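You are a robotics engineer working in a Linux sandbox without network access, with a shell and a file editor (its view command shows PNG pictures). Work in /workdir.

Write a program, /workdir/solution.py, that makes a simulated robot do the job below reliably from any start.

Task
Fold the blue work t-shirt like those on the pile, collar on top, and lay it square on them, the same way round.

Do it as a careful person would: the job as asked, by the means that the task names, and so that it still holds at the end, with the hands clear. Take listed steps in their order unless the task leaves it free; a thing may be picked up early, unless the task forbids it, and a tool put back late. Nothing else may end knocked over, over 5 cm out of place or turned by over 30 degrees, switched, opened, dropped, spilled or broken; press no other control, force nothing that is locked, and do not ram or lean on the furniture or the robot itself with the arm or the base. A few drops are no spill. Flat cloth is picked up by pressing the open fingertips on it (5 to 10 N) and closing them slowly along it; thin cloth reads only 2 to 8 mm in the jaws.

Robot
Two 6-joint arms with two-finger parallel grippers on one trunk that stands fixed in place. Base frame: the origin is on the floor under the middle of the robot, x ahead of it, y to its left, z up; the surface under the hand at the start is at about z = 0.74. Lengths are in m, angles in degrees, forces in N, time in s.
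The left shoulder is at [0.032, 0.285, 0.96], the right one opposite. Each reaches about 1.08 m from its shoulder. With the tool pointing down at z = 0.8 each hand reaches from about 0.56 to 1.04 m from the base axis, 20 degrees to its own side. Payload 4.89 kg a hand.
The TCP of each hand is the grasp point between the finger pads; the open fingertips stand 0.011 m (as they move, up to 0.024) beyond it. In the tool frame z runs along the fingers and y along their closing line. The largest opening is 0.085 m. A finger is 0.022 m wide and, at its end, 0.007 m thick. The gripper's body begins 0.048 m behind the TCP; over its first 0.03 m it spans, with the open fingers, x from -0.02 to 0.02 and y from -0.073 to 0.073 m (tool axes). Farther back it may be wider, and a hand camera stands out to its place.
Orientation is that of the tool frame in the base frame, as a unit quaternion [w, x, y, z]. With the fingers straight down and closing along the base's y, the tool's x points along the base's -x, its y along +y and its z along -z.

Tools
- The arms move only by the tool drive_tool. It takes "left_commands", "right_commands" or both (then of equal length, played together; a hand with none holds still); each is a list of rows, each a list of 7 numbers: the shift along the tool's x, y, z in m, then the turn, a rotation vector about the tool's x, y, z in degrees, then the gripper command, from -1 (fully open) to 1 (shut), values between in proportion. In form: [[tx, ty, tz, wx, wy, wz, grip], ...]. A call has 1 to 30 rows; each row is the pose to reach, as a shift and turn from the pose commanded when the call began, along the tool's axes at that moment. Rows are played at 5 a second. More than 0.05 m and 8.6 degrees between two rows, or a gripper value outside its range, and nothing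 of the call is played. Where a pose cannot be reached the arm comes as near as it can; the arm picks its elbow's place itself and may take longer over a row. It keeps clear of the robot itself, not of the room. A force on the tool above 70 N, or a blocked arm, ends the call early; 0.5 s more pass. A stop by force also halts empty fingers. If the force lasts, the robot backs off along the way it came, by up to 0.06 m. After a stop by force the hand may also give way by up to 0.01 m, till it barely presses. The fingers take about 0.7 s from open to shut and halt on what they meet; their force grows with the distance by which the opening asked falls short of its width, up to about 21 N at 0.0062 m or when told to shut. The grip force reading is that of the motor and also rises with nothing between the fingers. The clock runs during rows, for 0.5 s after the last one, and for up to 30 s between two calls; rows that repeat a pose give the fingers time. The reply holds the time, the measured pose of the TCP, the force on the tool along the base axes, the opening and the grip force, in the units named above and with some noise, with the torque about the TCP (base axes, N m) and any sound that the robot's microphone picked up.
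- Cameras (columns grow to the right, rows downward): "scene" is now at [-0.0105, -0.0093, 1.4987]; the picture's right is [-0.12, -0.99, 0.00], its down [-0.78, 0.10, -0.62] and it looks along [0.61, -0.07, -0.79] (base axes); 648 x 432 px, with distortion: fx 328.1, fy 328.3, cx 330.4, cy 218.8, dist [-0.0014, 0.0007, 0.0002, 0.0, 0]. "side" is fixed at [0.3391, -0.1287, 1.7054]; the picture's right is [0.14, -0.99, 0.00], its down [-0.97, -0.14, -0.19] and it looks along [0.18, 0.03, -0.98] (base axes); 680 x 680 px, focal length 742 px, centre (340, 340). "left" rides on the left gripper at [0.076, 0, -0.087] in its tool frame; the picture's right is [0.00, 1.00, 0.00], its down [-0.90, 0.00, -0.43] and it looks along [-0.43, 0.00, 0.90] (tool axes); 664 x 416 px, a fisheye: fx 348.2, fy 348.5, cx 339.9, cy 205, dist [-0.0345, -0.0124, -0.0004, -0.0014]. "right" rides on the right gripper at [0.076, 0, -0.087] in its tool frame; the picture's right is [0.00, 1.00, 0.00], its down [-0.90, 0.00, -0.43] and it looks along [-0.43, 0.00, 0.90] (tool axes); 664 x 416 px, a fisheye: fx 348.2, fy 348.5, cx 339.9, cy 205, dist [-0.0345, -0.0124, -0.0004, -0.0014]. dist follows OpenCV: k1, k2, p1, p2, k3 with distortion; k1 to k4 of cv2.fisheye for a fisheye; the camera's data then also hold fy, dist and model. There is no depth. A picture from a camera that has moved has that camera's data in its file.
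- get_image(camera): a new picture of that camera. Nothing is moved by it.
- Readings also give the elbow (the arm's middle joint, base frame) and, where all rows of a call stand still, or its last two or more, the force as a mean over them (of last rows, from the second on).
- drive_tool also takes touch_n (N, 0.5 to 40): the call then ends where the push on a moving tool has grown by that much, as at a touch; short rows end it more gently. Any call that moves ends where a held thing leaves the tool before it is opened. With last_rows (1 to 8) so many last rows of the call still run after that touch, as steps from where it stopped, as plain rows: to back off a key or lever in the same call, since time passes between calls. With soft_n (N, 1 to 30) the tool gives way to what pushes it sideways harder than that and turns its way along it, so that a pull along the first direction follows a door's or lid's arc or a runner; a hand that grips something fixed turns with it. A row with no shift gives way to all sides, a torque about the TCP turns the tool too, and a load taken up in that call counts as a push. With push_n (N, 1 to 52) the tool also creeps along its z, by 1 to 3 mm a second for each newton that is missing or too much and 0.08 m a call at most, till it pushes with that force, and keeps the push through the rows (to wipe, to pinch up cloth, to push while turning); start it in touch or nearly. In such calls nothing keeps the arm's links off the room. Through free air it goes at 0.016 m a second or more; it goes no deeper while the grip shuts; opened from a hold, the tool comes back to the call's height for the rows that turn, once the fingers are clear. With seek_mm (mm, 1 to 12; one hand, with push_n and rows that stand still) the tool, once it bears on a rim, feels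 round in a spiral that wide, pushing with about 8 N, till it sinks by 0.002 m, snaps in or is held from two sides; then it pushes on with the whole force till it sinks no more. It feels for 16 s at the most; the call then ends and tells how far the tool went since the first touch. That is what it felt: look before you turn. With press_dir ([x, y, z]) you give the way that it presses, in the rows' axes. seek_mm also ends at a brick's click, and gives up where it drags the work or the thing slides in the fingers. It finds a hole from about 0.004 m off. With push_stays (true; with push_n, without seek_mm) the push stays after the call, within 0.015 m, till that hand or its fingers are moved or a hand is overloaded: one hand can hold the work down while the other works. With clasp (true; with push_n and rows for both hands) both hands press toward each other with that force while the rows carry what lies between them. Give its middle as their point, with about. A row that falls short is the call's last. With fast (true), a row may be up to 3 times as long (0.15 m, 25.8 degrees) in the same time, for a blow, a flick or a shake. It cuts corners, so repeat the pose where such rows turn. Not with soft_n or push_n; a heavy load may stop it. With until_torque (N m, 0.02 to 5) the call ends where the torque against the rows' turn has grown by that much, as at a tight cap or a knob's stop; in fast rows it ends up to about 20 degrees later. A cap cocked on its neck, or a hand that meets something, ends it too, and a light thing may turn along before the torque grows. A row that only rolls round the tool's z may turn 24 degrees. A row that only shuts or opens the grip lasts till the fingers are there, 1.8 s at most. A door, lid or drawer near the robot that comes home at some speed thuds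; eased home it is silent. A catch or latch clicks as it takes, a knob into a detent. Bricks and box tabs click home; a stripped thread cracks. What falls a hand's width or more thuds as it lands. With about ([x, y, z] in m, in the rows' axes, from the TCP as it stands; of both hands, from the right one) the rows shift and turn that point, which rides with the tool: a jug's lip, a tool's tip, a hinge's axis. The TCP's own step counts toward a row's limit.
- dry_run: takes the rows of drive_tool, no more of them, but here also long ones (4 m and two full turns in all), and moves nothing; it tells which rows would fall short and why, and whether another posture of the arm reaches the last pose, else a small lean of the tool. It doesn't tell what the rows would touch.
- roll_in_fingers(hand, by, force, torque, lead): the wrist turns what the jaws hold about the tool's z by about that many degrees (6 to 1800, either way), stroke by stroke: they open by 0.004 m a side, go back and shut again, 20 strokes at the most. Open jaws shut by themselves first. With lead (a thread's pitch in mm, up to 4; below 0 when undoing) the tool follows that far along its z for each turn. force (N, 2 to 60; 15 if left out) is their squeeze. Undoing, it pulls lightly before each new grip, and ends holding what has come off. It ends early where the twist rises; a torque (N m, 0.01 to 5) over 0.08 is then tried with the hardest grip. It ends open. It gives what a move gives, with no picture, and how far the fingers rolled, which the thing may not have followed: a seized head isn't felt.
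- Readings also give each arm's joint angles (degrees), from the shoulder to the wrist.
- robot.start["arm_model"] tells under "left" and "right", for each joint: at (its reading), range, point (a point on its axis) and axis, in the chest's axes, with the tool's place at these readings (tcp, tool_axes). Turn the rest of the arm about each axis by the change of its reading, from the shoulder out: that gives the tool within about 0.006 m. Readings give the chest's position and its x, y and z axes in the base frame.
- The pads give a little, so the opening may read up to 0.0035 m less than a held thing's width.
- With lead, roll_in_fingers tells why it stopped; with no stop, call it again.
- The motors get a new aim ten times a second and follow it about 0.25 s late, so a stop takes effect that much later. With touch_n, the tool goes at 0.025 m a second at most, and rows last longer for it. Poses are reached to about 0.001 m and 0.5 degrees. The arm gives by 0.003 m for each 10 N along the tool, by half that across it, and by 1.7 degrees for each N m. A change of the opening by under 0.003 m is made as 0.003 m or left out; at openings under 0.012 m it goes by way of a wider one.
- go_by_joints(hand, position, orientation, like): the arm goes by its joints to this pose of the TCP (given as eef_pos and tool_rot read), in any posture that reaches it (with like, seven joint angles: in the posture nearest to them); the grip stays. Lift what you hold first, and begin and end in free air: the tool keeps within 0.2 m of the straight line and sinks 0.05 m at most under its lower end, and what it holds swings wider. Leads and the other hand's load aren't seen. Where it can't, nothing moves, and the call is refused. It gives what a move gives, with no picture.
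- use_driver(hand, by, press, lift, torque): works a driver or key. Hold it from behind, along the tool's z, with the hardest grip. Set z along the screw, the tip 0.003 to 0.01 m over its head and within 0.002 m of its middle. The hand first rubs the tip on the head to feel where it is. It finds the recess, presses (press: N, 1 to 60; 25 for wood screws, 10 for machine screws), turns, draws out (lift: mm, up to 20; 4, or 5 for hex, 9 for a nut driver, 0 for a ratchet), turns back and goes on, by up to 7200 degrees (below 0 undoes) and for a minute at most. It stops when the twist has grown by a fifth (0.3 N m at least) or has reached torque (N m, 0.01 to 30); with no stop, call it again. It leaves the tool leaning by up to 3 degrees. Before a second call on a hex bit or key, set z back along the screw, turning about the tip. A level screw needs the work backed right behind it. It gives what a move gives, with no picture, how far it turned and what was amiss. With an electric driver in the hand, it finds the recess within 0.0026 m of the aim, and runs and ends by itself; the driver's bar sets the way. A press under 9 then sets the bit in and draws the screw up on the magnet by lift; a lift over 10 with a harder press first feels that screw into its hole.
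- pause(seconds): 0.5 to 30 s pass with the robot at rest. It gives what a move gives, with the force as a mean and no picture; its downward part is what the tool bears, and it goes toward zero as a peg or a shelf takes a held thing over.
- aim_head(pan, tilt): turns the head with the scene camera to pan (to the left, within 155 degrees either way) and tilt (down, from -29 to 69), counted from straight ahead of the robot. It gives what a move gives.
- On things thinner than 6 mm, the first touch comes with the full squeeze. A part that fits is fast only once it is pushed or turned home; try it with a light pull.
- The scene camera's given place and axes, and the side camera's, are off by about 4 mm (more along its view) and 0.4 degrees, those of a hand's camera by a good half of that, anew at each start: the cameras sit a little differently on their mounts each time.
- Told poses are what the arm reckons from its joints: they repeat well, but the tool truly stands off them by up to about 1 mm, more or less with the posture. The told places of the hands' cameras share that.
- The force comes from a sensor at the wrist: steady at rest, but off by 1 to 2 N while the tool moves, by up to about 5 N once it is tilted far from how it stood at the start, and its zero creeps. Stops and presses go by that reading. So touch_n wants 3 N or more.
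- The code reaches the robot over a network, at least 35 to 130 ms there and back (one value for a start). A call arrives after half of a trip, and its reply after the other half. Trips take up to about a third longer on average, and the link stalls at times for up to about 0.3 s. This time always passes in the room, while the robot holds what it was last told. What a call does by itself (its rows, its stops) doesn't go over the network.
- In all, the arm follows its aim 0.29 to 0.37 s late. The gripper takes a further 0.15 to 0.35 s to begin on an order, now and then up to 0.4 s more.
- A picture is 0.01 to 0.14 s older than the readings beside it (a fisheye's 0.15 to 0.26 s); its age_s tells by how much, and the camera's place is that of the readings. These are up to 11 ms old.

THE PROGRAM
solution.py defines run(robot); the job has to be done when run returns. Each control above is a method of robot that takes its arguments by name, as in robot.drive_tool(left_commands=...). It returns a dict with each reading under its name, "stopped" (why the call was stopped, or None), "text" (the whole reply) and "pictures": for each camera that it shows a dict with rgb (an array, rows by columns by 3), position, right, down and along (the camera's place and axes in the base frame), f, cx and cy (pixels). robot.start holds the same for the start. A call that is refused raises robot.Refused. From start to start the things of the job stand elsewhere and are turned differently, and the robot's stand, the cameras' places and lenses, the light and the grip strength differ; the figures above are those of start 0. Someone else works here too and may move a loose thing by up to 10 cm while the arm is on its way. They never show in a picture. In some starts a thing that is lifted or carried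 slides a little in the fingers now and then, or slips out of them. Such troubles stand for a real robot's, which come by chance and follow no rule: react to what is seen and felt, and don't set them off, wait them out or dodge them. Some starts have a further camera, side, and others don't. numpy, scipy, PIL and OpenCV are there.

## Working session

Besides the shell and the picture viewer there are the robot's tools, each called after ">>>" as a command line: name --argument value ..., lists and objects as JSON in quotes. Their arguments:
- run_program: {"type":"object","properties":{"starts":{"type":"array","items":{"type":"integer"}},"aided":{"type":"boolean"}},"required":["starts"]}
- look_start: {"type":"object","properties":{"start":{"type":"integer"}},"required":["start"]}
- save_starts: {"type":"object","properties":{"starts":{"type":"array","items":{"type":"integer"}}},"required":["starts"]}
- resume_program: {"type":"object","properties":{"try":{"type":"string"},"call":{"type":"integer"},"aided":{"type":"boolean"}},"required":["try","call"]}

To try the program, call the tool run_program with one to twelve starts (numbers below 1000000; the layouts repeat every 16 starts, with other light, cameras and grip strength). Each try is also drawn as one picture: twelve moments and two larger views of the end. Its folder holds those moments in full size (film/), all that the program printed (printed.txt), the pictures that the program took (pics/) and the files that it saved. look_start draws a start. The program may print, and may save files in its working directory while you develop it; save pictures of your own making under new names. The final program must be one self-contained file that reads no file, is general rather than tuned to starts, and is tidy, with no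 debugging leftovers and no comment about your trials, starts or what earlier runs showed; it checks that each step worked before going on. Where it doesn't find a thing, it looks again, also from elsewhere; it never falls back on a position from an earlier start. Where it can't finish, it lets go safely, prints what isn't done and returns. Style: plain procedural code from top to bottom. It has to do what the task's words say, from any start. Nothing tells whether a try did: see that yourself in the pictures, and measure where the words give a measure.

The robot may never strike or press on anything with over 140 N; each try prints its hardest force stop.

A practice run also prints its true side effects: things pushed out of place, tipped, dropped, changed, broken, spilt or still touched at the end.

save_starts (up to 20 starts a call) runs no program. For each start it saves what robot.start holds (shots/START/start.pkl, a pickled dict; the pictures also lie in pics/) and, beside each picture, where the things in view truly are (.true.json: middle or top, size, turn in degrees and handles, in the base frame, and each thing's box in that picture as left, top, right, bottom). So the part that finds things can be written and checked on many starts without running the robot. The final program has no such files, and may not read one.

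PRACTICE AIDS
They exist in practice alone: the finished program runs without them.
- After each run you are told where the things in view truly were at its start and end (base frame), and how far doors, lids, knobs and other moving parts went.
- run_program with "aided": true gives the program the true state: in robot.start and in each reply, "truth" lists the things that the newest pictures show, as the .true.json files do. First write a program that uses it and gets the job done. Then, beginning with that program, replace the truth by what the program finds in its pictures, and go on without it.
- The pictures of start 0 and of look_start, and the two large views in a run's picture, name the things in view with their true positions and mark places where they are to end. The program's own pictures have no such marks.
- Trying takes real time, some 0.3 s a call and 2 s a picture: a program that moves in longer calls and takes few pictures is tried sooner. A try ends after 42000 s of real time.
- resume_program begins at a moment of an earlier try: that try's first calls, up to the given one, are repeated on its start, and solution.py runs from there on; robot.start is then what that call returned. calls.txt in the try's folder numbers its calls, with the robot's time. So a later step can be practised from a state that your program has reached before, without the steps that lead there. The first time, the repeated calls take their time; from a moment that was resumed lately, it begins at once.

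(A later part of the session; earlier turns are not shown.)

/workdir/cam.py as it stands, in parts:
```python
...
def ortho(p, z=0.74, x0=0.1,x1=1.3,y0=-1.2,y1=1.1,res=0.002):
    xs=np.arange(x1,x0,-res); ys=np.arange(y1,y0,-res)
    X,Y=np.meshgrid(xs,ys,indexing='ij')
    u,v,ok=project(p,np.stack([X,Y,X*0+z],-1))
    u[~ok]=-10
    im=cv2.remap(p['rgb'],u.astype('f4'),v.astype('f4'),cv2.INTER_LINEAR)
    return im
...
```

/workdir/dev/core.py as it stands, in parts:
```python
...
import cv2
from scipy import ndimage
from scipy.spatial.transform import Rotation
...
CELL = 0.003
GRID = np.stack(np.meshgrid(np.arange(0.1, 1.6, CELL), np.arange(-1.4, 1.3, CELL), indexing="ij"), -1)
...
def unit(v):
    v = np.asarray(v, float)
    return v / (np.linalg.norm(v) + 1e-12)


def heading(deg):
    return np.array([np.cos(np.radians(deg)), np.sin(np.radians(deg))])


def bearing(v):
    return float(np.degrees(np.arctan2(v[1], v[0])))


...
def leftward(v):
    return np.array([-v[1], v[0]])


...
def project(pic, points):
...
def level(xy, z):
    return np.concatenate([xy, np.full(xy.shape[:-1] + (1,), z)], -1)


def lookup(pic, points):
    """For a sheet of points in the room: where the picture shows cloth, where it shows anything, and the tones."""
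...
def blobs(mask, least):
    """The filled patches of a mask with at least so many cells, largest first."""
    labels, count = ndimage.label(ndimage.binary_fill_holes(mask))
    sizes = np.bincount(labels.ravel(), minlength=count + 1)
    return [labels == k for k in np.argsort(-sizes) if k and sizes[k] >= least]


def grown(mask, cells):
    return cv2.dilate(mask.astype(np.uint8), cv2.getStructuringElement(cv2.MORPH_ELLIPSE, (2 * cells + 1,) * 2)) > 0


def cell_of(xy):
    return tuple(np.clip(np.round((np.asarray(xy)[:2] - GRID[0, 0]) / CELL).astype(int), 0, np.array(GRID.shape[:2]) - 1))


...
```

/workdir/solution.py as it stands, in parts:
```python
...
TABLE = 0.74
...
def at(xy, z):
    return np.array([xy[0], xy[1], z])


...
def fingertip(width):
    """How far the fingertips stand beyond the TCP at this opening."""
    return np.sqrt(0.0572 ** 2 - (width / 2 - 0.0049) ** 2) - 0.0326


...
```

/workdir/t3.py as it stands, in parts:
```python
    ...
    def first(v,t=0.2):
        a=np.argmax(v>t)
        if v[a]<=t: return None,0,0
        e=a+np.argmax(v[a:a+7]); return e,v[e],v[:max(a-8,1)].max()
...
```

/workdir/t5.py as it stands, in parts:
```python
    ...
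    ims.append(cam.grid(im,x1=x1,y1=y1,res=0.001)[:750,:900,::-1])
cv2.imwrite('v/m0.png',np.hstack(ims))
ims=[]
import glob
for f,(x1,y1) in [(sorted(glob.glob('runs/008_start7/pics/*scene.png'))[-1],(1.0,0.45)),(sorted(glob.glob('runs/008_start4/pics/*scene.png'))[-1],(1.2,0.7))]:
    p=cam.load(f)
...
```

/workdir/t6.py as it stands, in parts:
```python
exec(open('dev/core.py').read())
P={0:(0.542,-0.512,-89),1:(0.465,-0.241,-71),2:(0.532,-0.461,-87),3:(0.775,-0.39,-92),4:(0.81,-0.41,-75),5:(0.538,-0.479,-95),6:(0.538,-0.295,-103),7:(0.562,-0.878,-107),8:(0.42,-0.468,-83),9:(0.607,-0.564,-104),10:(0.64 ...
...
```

```bash
cd /workdir; for s in 0 14 9 2; do echo == $s; grep -v truth runs/009_start$s/log.txt | cut -c1-220 | sed 's/| l .*| r/| r/'; done
```

```text
== 0
t=3.0 n=11 real=2 | r [ 0.5 -0.3  1.2] F[0.3, -0.1, -0.6] w=0.0453
survey [([0.539, -0.517], np.float64(0.093)), ([0.534, -0.067], np.float64(0.033))] [0.938, 0.703]
pile [0.545, -0.516] [-1.0, 0.0] 0.339 0.291 bench {'front': 0.262, 'back': 1.051, 'left': 0.736, 'right': -0.98}
t=9.3 n=7 real=2 | r [ 0.545 -0.516  1.   ] F[-0.2, -0.1, 0.1] w=0.0453
PILE [([0.542, -0.512, 0.769], -89.0), ([0.559, -0.508, 0.749], -92.0)]
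== 14
t=3.0 n=11 real=2 | r [ 0.5 -0.3  1.2] F[0.6, -0.2, -0.4] w=0.0451
survey [([0.724, -0.593], np.float64(0.101)), ([0.708, -0.127], np.float64(0.04))] [0.927, 0.733]
pile [0.729, -0.591] [0.968, 0.253] 0.358 0.305 bench {'front': 0.406, 'back': 1.201, 'left': 0.685, 'right': -1.04}
t=9.5 n=10 real=2 | r [ 0.728 -0.592  1.   ] F[-0.2, 0.6, 0.4] w=0.0451
PILE [([0.727, -0.581, 0.769], -73.0), ([0.739, -0.572, 0.749], -76.0)]
== 9
t=2.7 n=10 real=2 | r [ 0.5 -0.3  1.2] F[0.4, -0.3, -0.1] w=0.0452
survey [([0.601, -0.566], np.float64(0.094)), ([0.561, -0.049], np.float64(0.037))] [0.929, 0.734]
pile [0.606, -0.566] [-0.964, 0.264] 0.352 0.288 bench {'front': 0.355, 'back': 1.153, 'left': 0.739, 'right': -0.992}
t=8.8 n=8 real=2 | r [ 0.605 -0.566  1.   ] F[-0.4, 0.2, 0.5] w=0.0452
PILE [([0.607, -0.564, 0.769], -104.0), ([0.622, -0.558, 0.749], -107.0)]
== 2
t=2.3 n=8 real=2 | r [ 0.5   -0.301  1.199] F[0.8, 0.3, -0.7] w=0.0452
survey [([0.524, -0.464], np.float64(0.094)), ([0.546, 0.122], np.float64(0.038))] [0.938, 0.717]
pile [0.529, -0.463] [0.999, 0.034] 0.35 0.288 bench {'front': 0.256, 'back': 1.036, 'left': 0.841, 'right': -0.869}
t=7.6 n=6 real=3 | r [ 0.529 -0.463  1.   ] F[-0.1, 0.2, 0.3] w=0.0452
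PILE [([0.532, -0.461, 0.769], -87.0), ([0.548, -0.454, 0.749], -90.0)]
```

```bash
cd /workdir && cat > build.py <<'E'
import sys,ast,builtins,symtable
src=''.join(open('dev/'+f+'.py').read() for f in sys.argv[1:])
open('solution.py','w').write(src)
top=symtable.symtable(src,'solution.py','exec')
known={s.get_name() for s in top.get_symbols() if s.is_assigned() or s.is_imported() or s.is_namespace()}|set(dir(builtins))
used=set()
def walk(t):
    for s in t.get_symbols():
        if s.is_global() and s.is_referenced():
            used.add(s.get_name())
            if s.get_name() not in known: print('UNDEFINED',s.get_name(),'in',t.get_name())
    for c in t.get_children(): walk(c)
walk(top)
print('unused:',sorted(n for n in known-set(dir(builtins))-used-{'run'}))
E
cat >> dev/e8.py <<'E'

def touching(xy, R, width, up):
    return at(xy, TABLE + up + 0.011 * abs(R[2, 0])) - R[:, 2] * fingertip(width)
E
python3 build.py core survey e8
```

```text
unused: ['OTHER', 'clearance', 'corners_of', 'holds', 'set_jaws', 'topview', 'wrap']
```

>>> run_program --starts '[0,14,9,2]' --aided true

```text
start 0: the program ran to its end; ended at 19 s after 14 calls; force stops 0; side effects: none; picture: runs/010_start0/film.png
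truly, at the start (base frame, m): blue work t-shirt middle [0.54, -0.075, 0.781], its own corners (two of the hem, then the upper outer ends) [[0.399, -0.052, 0.742], [0.538, -0.056, 0.741], [0.467, -0.164, 0.743], [0.46, -0.007, 0.741]], the middle of its top edge [0.68, -0.062, 0.749], 13% lying open; folded blue work t-shirt middle [0.542, -0.512, 0.769], turned -89.0 degrees; folded blue work t-shirt middle [0.559, -0.508, 0.749], turned -92.0 degrees
truly, at the end (base frame, m): blue work t-shirt middle [0.54, -0.075, 0.781], its own corners (two of the hem, then the upper outer ends) [[0.399, -0.052, 0.742], [0.538, -0.056, 0.741], [0.467, -0.164, 0.743], [0.46, -0.007, 0.741]], the middle of its top edge [0.68, -0.062, 0.749], 13% lying open; folded blue work t-shirt middle [0.541, -0.524, 0.769], turned -91.0 degrees; folded blue work t-shirt middle [0.558, -0.523, 0.749], turned -94.0 degrees

start 14: the program ran to its end; ended at 18 s after 14 calls; force stops 0; side effects: none; picture: runs/010_start14/film.png
truly, at the start (base frame, m): blue work t-shirt middle [0.704, -0.127, 0.781], its own corners (two of the hem, then the upper outer ends) [[0.561, -0.127, 0.742], [0.698, -0.11, 0.741], [0.645, -0.227, 0.743], [0.614, -0.073, 0.741]], the middle of its top edge [0.84, -0.094, 0.749], 13% lying open; folded blue work t-shirt middle [0.727, -0.581, 0.769], turned -73.0 degrees; folded blue work t-shirt middle [0.739, -0.572, 0.749], turned -76.0 degrees
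truly, at the end (base frame, m): blue work t-shirt middle [0.704, -0.127, 0.781], its own corners (two of the hem, then the upper outer ends) [[0.561, -0.127, 0.742], [0.698, -0.11, 0.741], [0.645, -0.227, 0.743], [0.614, -0.073, 0.741]], the middle of its top edge [0.84, -0.094, 0.749], 13% lying open; folded blue work t-shirt middle [0.725, -0.579, 0.769], turned -73.0 degrees; folded blue work t-shirt middle [0.737, -0.571, 0.749], turned -76.0 degrees; router middle [1.085, -0.719, 0.825], turned -98.0 degrees

start 9: the program ran to its end; ended at 26 s after 16 calls; force stops 0; side effects: none; picture: runs/010_start9/film.png
truly, at the start (base frame, m): blue work t-shirt middle [0.567, -0.054, 0.781], its own corners (two of the hem, then the upper outer ends) [[0.425, -0.042, 0.742], [0.563, -0.036, 0.741], [0.501, -0.148, 0.743], [0.482, 0.007, 0.741]], the middle of its top edge [0.706, -0.03, 0.749], 13% lying open; folded blue work t-shirt middle [0.607, -0.564, 0.769], turned -104.0 degrees; folded blue work t-shirt middle [0.622, -0.558, 0.749], turned -107.0 degrees
truly, at the end (base frame, m): blue work t-shirt middle [0.567, -0.054, 0.781], its own corners (two of the hem, then the upper outer ends) [[0.425, -0.042, 0.742], [0.563, -0.036, 0.741], [0.501, -0.148, 0.743], [0.482, 0.007, 0.741]], the middle of its top edge [0.706, -0.03, 0.749], 13% lying open; folded blue work t-shirt middle [0.599, -0.561, 0.769], turned -106.0 degrees; folded blue work t-shirt middle [0.611, -0.56, 0.749], turned -107.0 degrees

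start 2: the program ran to its end; ended at 24 s after 16 calls; force stops 0; side effects: none; picture: runs/010_start2/film.png
truly, at the start (base frame, m): blue work t-shirt middle [0.553, 0.116, 0.781], its own corners (two of the hem, then the upper outer ends) [[0.413, 0.092, 0.742], [0.545, 0.132, 0.741], [0.512, 0.008, 0.743], [0.456, 0.154, 0.741]], the middle of its top edge [0.682, 0.172, 0.749], 13% lying open; folded blue work t-shirt middle [0.532, -0.461, 0.769], turned -87.0 degrees; folded blue work t-shirt middle [0.548, -0.454, 0.749], turned -90.0 degrees
truly, at the end (base frame, m): blue work t-shirt middle [0.553, 0.116, 0.781], its own corners (two of the hem, then the upper outer ends) [[0.413, 0.092, 0.742], [0.545, 0.132, 0.741], [0.512, 0.008, 0.743], [0.456, 0.154, 0.741]], the middle of its top edge [0.682, 0.172, 0.749], 13% lying open; folded blue work t-shirt middle [0.527, -0.461, 0.769], turned -88.0 degrees; folded blue work t-shirt middle [0.542, -0.457, 0.749], turned -89.0 degrees
```

```bash
cd /workdir; for s in 0 14 9 2; do echo == $s; grep -v truth runs/010_start$s/log.txt | tail -n +4 | cut -c1-220 | sed 's/| l .*| r/| r/'; done
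```

```text
== 0
t=9.3 n=7 real=1 | r [ 0.545 -0.517  1.   ] F[0.1, -0.4, 0.0] w=0.0453
PILE [([0.542, -0.512, 0.769], -89.0), ([0.559, -0.508, 0.749], -92.0)]
t=13.4 n=16 real=3 | r [ 0.546 -0.517  0.79 ] F[0.3, -0.1, 3.0] w=0.0807
t=15.2 n=5 real=4 | r [ 0.545 -0.438  0.789] F[0.2, -3.9, 3.8] w=0.0813
PILE [([0.541, -0.455, 0.768], -95.0), ([0.557, -0.459, 0.749], -97.0)]
t=17.0 n=4 real=3 | r [ 0.546 -0.514  0.789] F[-0.1, 4.9, 6.5] w=0.0813
t=18.8 n=5 real=2 | r [ 0.545 -0.518  1.   ] F[-0.1, -0.3, -0.2] w=0.0804
PILE [([0.541, -0.524, 0.769], -91.0), ([0.558, -0.523, 0.749], -94.0)]
== 14
t=9.6 n=10 real=2 | r [ 0.728 -0.592  0.999] F[-0.4, -0.7, 0.4] w=0.0451
PILE [([0.727, -0.581, 0.769], -73.0), ([0.739, -0.572, 0.749], -76.0)]
t=13.6 n=16 real=3 | r [ 0.73  -0.59   0.788] F[-1.0, -0.1, 9.0] w=0.0811
t=15.1 n=4 real=3 | r [ 0.71  -0.517  0.786] F[2.9, -8.4, 14.7] w=0.082
PILE [([0.709, -0.511, 0.767], -74.0), ([0.721, -0.502, 0.749], -76.0)]
t=16.7 n=4 real=3 | r [ 0.728 -0.584  0.786] F[-2.5, 11.6, 21.8] w=0.082
   >> stopped in row 3 (right hand): the held thing left the tool; the commanded pose is now the measured one
t=17.8 n=5 real=2 | r [ 0.729 -0.591  0.875] F[0.1, -1.0, -0.3] w=0.0792
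PILE [([0.725, -0.579, 0.769], -73.0), ([0.737, -0.571, 0.749], -76.0)]
== 9
t=8.8 n=8 real=2 | r [ 0.606 -0.566  1.   ] F[-0.4, 0.2, 0.7] w=0.0452
PILE [([0.607, -0.564, 0.769], -104.0), ([0.622, -0.558, 0.749], -107.0)]
t=12.8 n=16 real=2 | r [ 0.557 -0.75   0.759] F[0.1, 0.0, 0.2] w=0.0802
t=15.1 n=8 real=3 | r [ 0.597 -0.6    0.759] F[-0.6, -1.9, 0.6] w=0.0802
t=17.7 n=10 real=2 | r [ 0.637 -0.451  1.003] F[-0.1, -0.6, 0.1] w=0.0802
PILE [([0.635, -0.45, 0.769], -103.0), ([0.646, -0.454, 0.749], -105.0)]
t=20.4 n=10 real=2 | r [ 0.69  -0.267  0.76 ] F[0.0, 0.0, 0.5] w=0.0802
t=22.7 n=8 real=3 | r [ 0.647 -0.416  0.759] F[0.7, 1.9, -0.1] w=0.0802
t=25.5 n=10 real=2 | r [ 0.606 -0.566  1.003] F[0.1, 0.3, 0.0] w=0.0802
PILE [([0.599, -0.561, 0.769], -106.0), ([0.611, -0.56, 0.749], -107.0)]
== 2
t=7.6 n=6 real=1 | r [ 0.53  -0.462  1.   ] F[-0.3, 0.3, -0.3] w=0.0452
PILE [([0.532, -0.461, 0.769], -87.0), ([0.548, -0.454, 0.749], -90.0)]
t=11.5 n=16 real=2 | r [ 0.537 -0.652  0.759] F[0.2, -0.4, 0.2] w=0.0804
t=13.8 n=8 real=3 | r [ 0.53  -0.498  0.76 ] F[0.7, -2.5, 1.1] w=0.0804
t=16.4 n=10 real=2 | r [ 0.524 -0.342  1.002] F[0.4, -0.1, -0.3] w=0.0804
PILE [([0.525, -0.343, 0.769], -86.0), ([0.54, -0.342, 0.749], -88.0)]
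t=19.1 n=10 real=2 | r [ 0.519 -0.151  0.76 ] F[-0.1, -0.3, -0.2] w=0.0804
t=21.4 n=8 real=3 | r [ 0.525 -0.308  0.759] F[-0.4, 1.9, 1.2] w=0.0804
t=24.1 n=10 real=2 | r [ 0.53  -0.461  1.003] F[0.5, 0.1, -0.4] w=0.0804
PILE [([0.527, -0.461, 0.769], -88.0), ([0.542, -0.457, 0.749], -89.0)]
```

```bash
cd /workdir && cat > dev/shape.py <<'E'

# ---------------------------------------------------------------- the shirt's shape

# Half of the flat shirt's outline from the middle of the neck to the middle of the hem: across, down from the top.
PATTERN = np.array([(0, 0.024), (0.025, 0.022), (0.05, 0.014), (0.075, 0), (0.21, 0.06), (0.345, 0.19), (0.27, 0.29),
                    (0.22, 0.235), (0.22, 0.64), (0, 0.64)])
HALF_BODY, LENGTH = PATTERN[-2]


def along_line(corners, gap):
    """Evenly spaced points on a chain of straight lines."""
    run = np.concatenate([[0], np.cumsum(np.linalg.norm(np.diff(corners, axis=0), axis=1))])
    s = np.linspace(0, run[-1], int(run[-1] / gap) + 1)
    return np.stack([np.interp(s, run, corners[:, k]) for k in (0, 1)], -1)


def both_halves(points):
    return np.concatenate([points[::-1] * [-1, 1], points])


def placed(points, fit):
    """Pattern points on the bench for a fit (x, y of the top's middle, bearing toward the hem)."""
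    points, toward = np.asarray(points, float), heading(fit[2])
    return np.asarray(fit[:2]) + points[..., :1] * leftward(toward) + points[..., 1:] * toward


def depth_field(shirt):
    """Distance from the outline, positive inside."""
    inside = cv2.distanceTransform(shirt.astype(np.uint8), cv2.DIST_L2, 5)
    outside = cv2.distanceTransform((~shirt).astype(np.uint8), cv2.DIST_L2, 5)
    return cv2.GaussianBlur(np.where(shirt, inside - 0.5, 0.5 - outside), (0, 0), 0.8) * CELL


def read(field, points):
    cells = (np.asarray(points) - GRID[0, 0]) / CELL
    return ndimage.map_coordinates(field, [cells[..., 0], cells[..., 1]], order=1, mode="nearest")


def outline(shirt):
    contour = max(cv2.findContours(shirt.astype(np.uint8), cv2.RETR_EXTERNAL, cv2.CHAIN_APPROX_NONE)[0], key=len)[:, 0]
    points = GRID[contour[:, 1], contour[:, 0]]
    return along_line(np.concatenate([points, points[:1]]), 0.004)[:-1]


def find_collar(shirt, seen):
    """The place where the outline looks most like the neck and shoulders: (fit, mean miss)."""
    field, edge = depth_field(shirt), outline(shirt)
    neck = both_halves(along_line(np.concatenate([PATTERN[:4], [(0.14, 0.029)]]), 0.008))
    weight = np.where(np.abs(neck[:, 0]) < 0.095, 1.0, 0.5)
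    smooth = cv2.GaussianBlur(field, (0, 0), 5)
    inward = np.stack([read(smooth, edge + d) - read(smooth, edge - d) for d in np.eye(2) * CELL], -1)
    guesses = [(*(p - heading(bearing(n) + turn) * PATTERN[0, 1]), bearing(n) + turn)
               for p, n in zip(edge[::2], inward[::2]) for turn in (-10, 0, 10)]

    def miss(fit):
        return read(field, placed(neck, fit)) * weight

    fits = [least_squares(miss, g, x_scale=[0.01, 0.01, 5], diff_step=1e-3, max_nfev=12).x
            for g in sorted(guesses, key=lambda g: np.abs(miss(g)).mean())[:12]]
    hidden = grown(~seen, 2).astype(np.float32)
    scores = [np.sqrt(np.mean(miss(f) ** 2)) + 0.01 * read(hidden, placed(neck, f)).mean()
              + 0.02 * np.mean(read(field, placed(neck * [0.8, 1] + [0, 0.06], f)) < 0.01) for f in fits]
    return fits[int(np.argmin(scores))], min(scores)

E
sed -i 's/^from scipy import ndimage/from scipy import ndimage\nfrom scipy.optimize import least_squares/' dev/core.py
cat > t7.py <<'E'
import glob,json,cam
exec(open('dev/core.py').read()+open('dev/shape.py').read())
def load(f):
    pic=cam.load(f)
    tone = np.log(cv2.GaussianBlur(pic["rgb"].astype(np.float32), (0, 0), 0.9) + 4)
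    blue, green = tone[..., 2] - tone[..., 1], tone[..., 1] - tone[..., 0]
    cloth = ((blue - 0.6 * green > 0.08) & (blue > 0.11)&(tone[...,2]<np.log(170))).astype(np.uint8)
    pic["arms"]=0*cloth; pic["cloth"]=cv2.morphologyEx(cloth, cv2.MORPH_OPEN, np.ones((3, 3), np.uint8)); pic["tone"]=tone
    return pic
ims=[]
for s in (0,1,3,4,7,8,14,10):
    d=f'runs/008_start{s}/pics/'
    sc=sorted(glob.glob(d+'*scene.png'))
    sides=[int(f[len(d):][:3]) for f in sorted(glob.glob(d+'*side.png'))[1:]]
    fs=[max(f for f in sc if int(f[len(d):][:3])<n) for n in sides]+[sc[-1]]
    if not sides: fs=[sc[-1]]*4
    for f in (fs+fs[-1:]*4)[:4]:
        pic=load(f)
        cloth,seen,_=lookup(pic,level(GRID,TABLE+0.004))
        bl=blobs(cloth&(GRID[...,0]>0.3)&(GRID[...,1]<0.9),1000)
        shirt=min(bl,key=lambda b:np.linalg.norm(GRID[b].mean(0)-[0.7,0.1]))
        t=time.time()
        fit,sc_=find_collar(shirt,seen)
        u, v, ok = project(pic, level(GRID, 0.744)); u[~ok]=-9
        im = cv2.remap(pic["rgb"][..., ::-1].copy(), u.astype("f4"), v.astype("f4"), cv2.INTER_LINEAR)
        cv2.polylines(im,[np.array([cell_of(m)[::-1] for m in placed(both_halves(PATTERN),fit)],np.int32)],True,(0,255,255),1)
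        im=im[40:400,300:760][::-1,::-1].copy()
        cv2.putText(im,f'{s} {sc_*1000:.1f} {time.time()-t:.1f}s',(5,25),0,0.8,(0,0,255),2)
        ims.append(im)
cv2.imwrite('v/m0.png',cv2.resize(np.vstack([np.hstack(ims[a:a+8]) for a in range(0,32,8)]),None,fx=0.55,fy=0.55,interpolation=cv2.INTER_AREA))
E
python3 t7.py
```

```text
(no output)
```

View /workdir/v/m0.png

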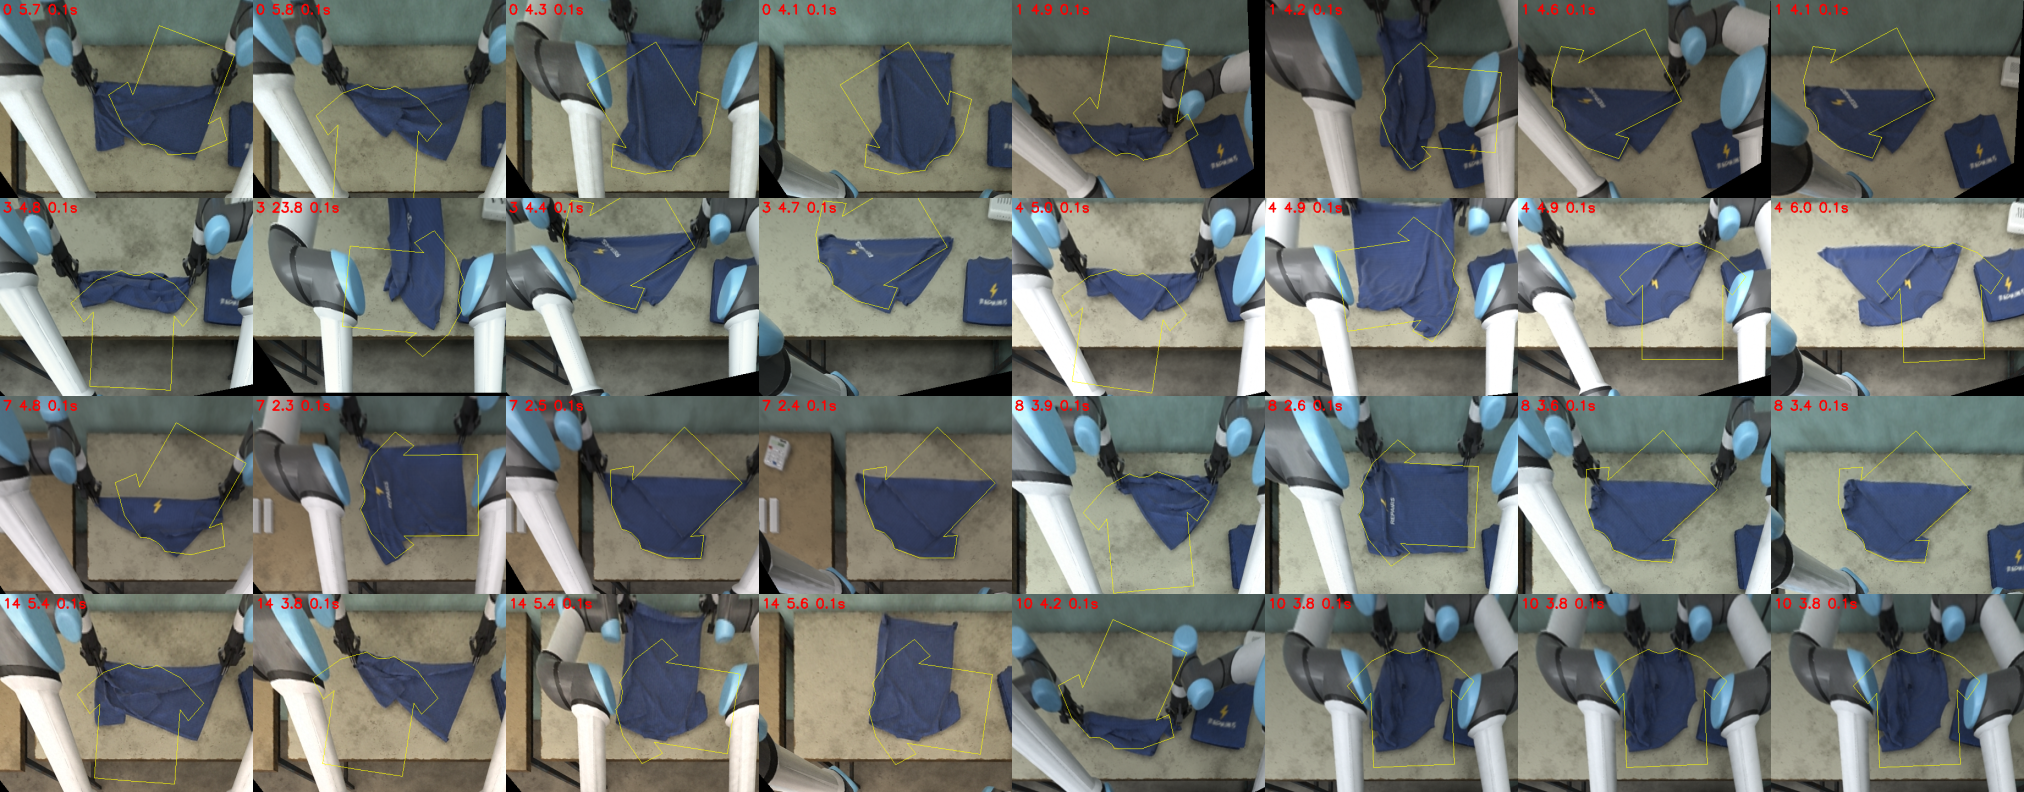

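```bash
cd /workdir && python3 - <<'E'
s=open('dev/shape.py').read()
a=s.index('def find_collar')
s=s[:a]+'''def bends(edge, reach=5):
    """The angle by which the outline turns at each point, positive at outer corners."""
    before, after = edge - np.roll(edge, reach, 0), np.roll(edge, -reach, 0) - edge
    return np.degrees(np.arctan2(before[:, 0] * after[:, 1] - before[:, 1] * after[:, 0], (before * after).sum(1)))


def find_collars(shirt, seen):
    """Hollows of the outline between two corners that look like the neck: (score, fit), the likeliest first."""
    edge = outline(shirt)
    bend = bends(edge)
    clear = ~grown(~seen, 2)
    corners = np.flatnonzero((bend > 15) & (bend >= ndimage.maximum_filter1d(bend, 7, mode="wrap")))
    found = []
    for i in corners:
        for j in corners:
            arc = edge[np.arange(i, i + (j - i) % len(edge) + 1) % len(edge)]
            chord = np.linalg.norm(edge[j] - edge[i])
            if not 0.12 < chord < 0.18 or len(arc) * 0.004 > 1.3 * chord or not all(clear[cell_of(p)] for p in arc[3:-3]):
                continue
            middle, across = (edge[i] + edge[j]) / 2, unit(edge[j] - edge[i])
            u, v = (arc - middle) @ across * 2 / chord, (arc - middle) @ leftward(across)
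            shape = np.stack([1 - u * u, u * (1 - u * u), np.ones_like(u)], -1)
            terms = np.linalg.lstsq(shape, v, rcond=None)[0]
            rough = np.std(v - shape @ terms) + 0.1 * abs(terms[1])
            if 0.008 < terms[0] < 0.04:
                score = min(terms[0], 0.022) / (rough + 0.001) * min(1, bend[i] / 35, bend[j] / 35) * np.exp(-((chord - 0.15) / 0.03) ** 2)
                found.append((score, np.array([*middle, bearing(leftward(across))])))
    return sorted(found, key=lambda f: -f[0])

'''
s=s.replace('''    points = GRID[contour[:, 1], contour[:, 0]]
    return along_line(np.concatenate([points, points[:1]]), 0.004)[:-1]''','''    points = ndimage.gaussian_filter1d(GRID[contour[:, 1], contour[:, 0]], 1.0, axis=0, mode="wrap")
    return along_line(np.concatenate([points, points[:1]]), 0.004)[:-1]''')
open('dev/shape.py','w').write(s)
t=open('t7.py').read()
t=t.replace("fit,sc_=find_collar(shirt,seen)","c=find_collars(shirt,seen); sc_,fit=c[0] if c else (0,np.array([0,0,0.])); sc_/=1000; print(s,[round(x[0],1) for x in c],bends(outline(shirt)).sum()/5)")
open('t7.py','w').write(t)
E
python3 t7.py
```

```text
0 [] 360.0
0 [] 360.00000000000006
0 [] 360.00000000000006
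0 [] 360.0
1 [] 360.0
1 [] 360.0
1 [np.float64(5.4)] 360.0
1 [np.float64(6.7)] 360.00000000000006
3 [np.float64(1.6)] 360.00000000000006
3 [] 360.0
3 [np.float64(5.3)] 360.0
3 [np.float64(4.0), np.float64(2.5)] 360.00000000000006
4 [] 360.0
4 [np.float64(3.7), np.float64(1.5), np.float64(0.7)] 360.0
4 [np.float64(3.8), np.float64(0.9)] 360.0
4 [np.float64(5.2), np.float64(2.4)] 360.0
7 [] 360.0
7 [np.float64(3.9)] 360.0
7 [np.float64(10.3)] 360.0
7 [np.float64(10.8)] 360.0
8 [np.float64(1.3), np.float64(0.9)] 360.00000000000006
8 [np.float64(8.9), np.float64(2.0), np.float64(1.8)] 360.00000000000006
8 [np.float64(6.1), np.float64(2.8)] 360.0
8 [np.float64(6.5), np.float64(2.0)] 360.0
14 [] 360.0
14 [np.float64(2.4), np.float64(2.3), np.float64(1.3), np.float64(0.9)] 360.00000000000006
14 [np.float64(2.6)] 360.00000000000006
14 [] 359.99999999999994
10 [np.float64(1.1), np.float64(0.7)] 360.00000000000006
10 [np.float64(8.2), np.float64(0.8)] 360.0
10 [np.float64(8.2), np.float64(0.8)] 360.0
10 [np.float64(8.2), np.float64(0.8)] 360.0
```

View /workdir/v/m0.png

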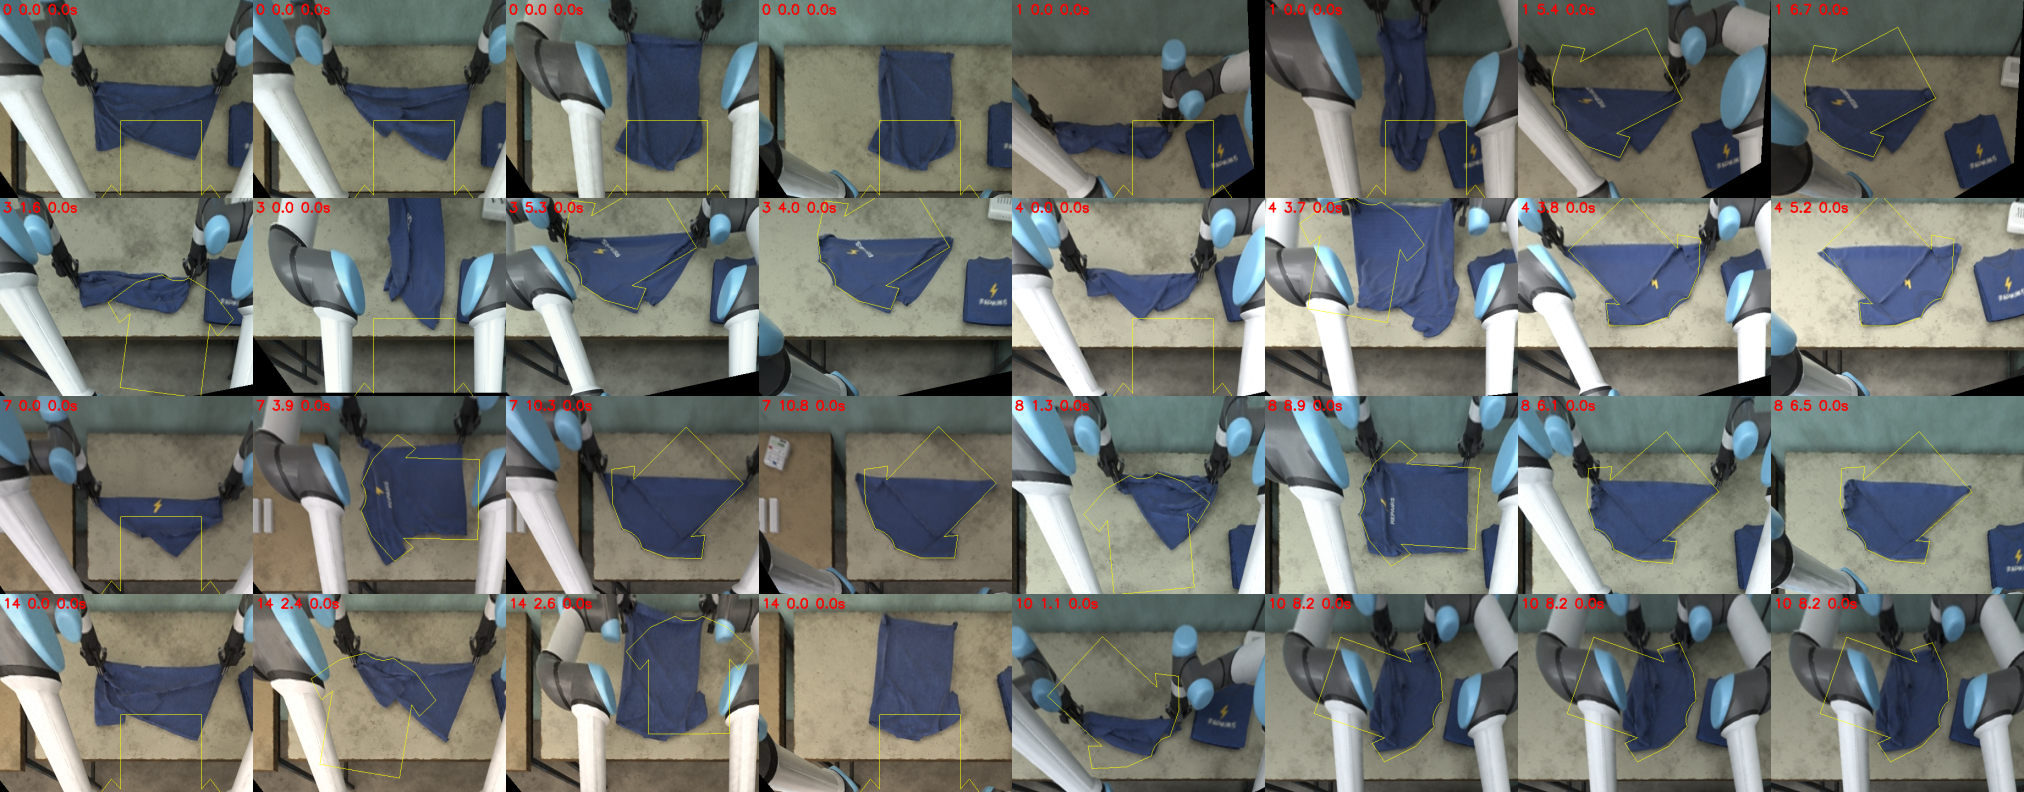

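```bash
cd /workdir && cat > t8.py <<'E'
import cam,cv2,numpy as np,glob,json
ims=[]
for s in (0,8,4,14,1,3):
    T=json.load(open(glob.glob(f'shots/{s}/pics/*scene.true.json')[0])); T=T if isinstance(T,list) else T['things']
    c=T[0]['centre']
    fs=sorted(glob.glob(f'runs/008_start{s}/pics/*'+'.png'))
    f=[f for f in fs if ('left' in f or 'right' in f)][3]
    for g in (f,f'runs/008_start{s}/pics/000_side.png'):
        p=cam.load(g)
        im=cam.ortho(p,z=0.746,x0=c[0]-0.2,x1=c[0]+0.2,y0=c[1]-0.2,y1=c[1]+0.2,res=0.0008)[:500,:500]
        im=(255*(im/255.)**0.7).astype('u1')[:,:,::-1].copy()
        for n,q in zip(('H1','H2','Sa','Sb'),T[0]['own_corners']):
            uv=(int((c[1]+0.2-q[1])/0.0008),int((c[0]+0.2-q[0])/0.0008)); cv2.circle(im,uv,4,(0,0,255),1); cv2.putText(im,n,uv,0,0.5,(0,255,255),1)
        ims.append(im)
cv2.imwrite('v/m0.png',np.vstack([np.hstack(ims[a:a+4]) for a in range(0,12,4)]))
E
python3 t8.py
```

```text
(no output)
```

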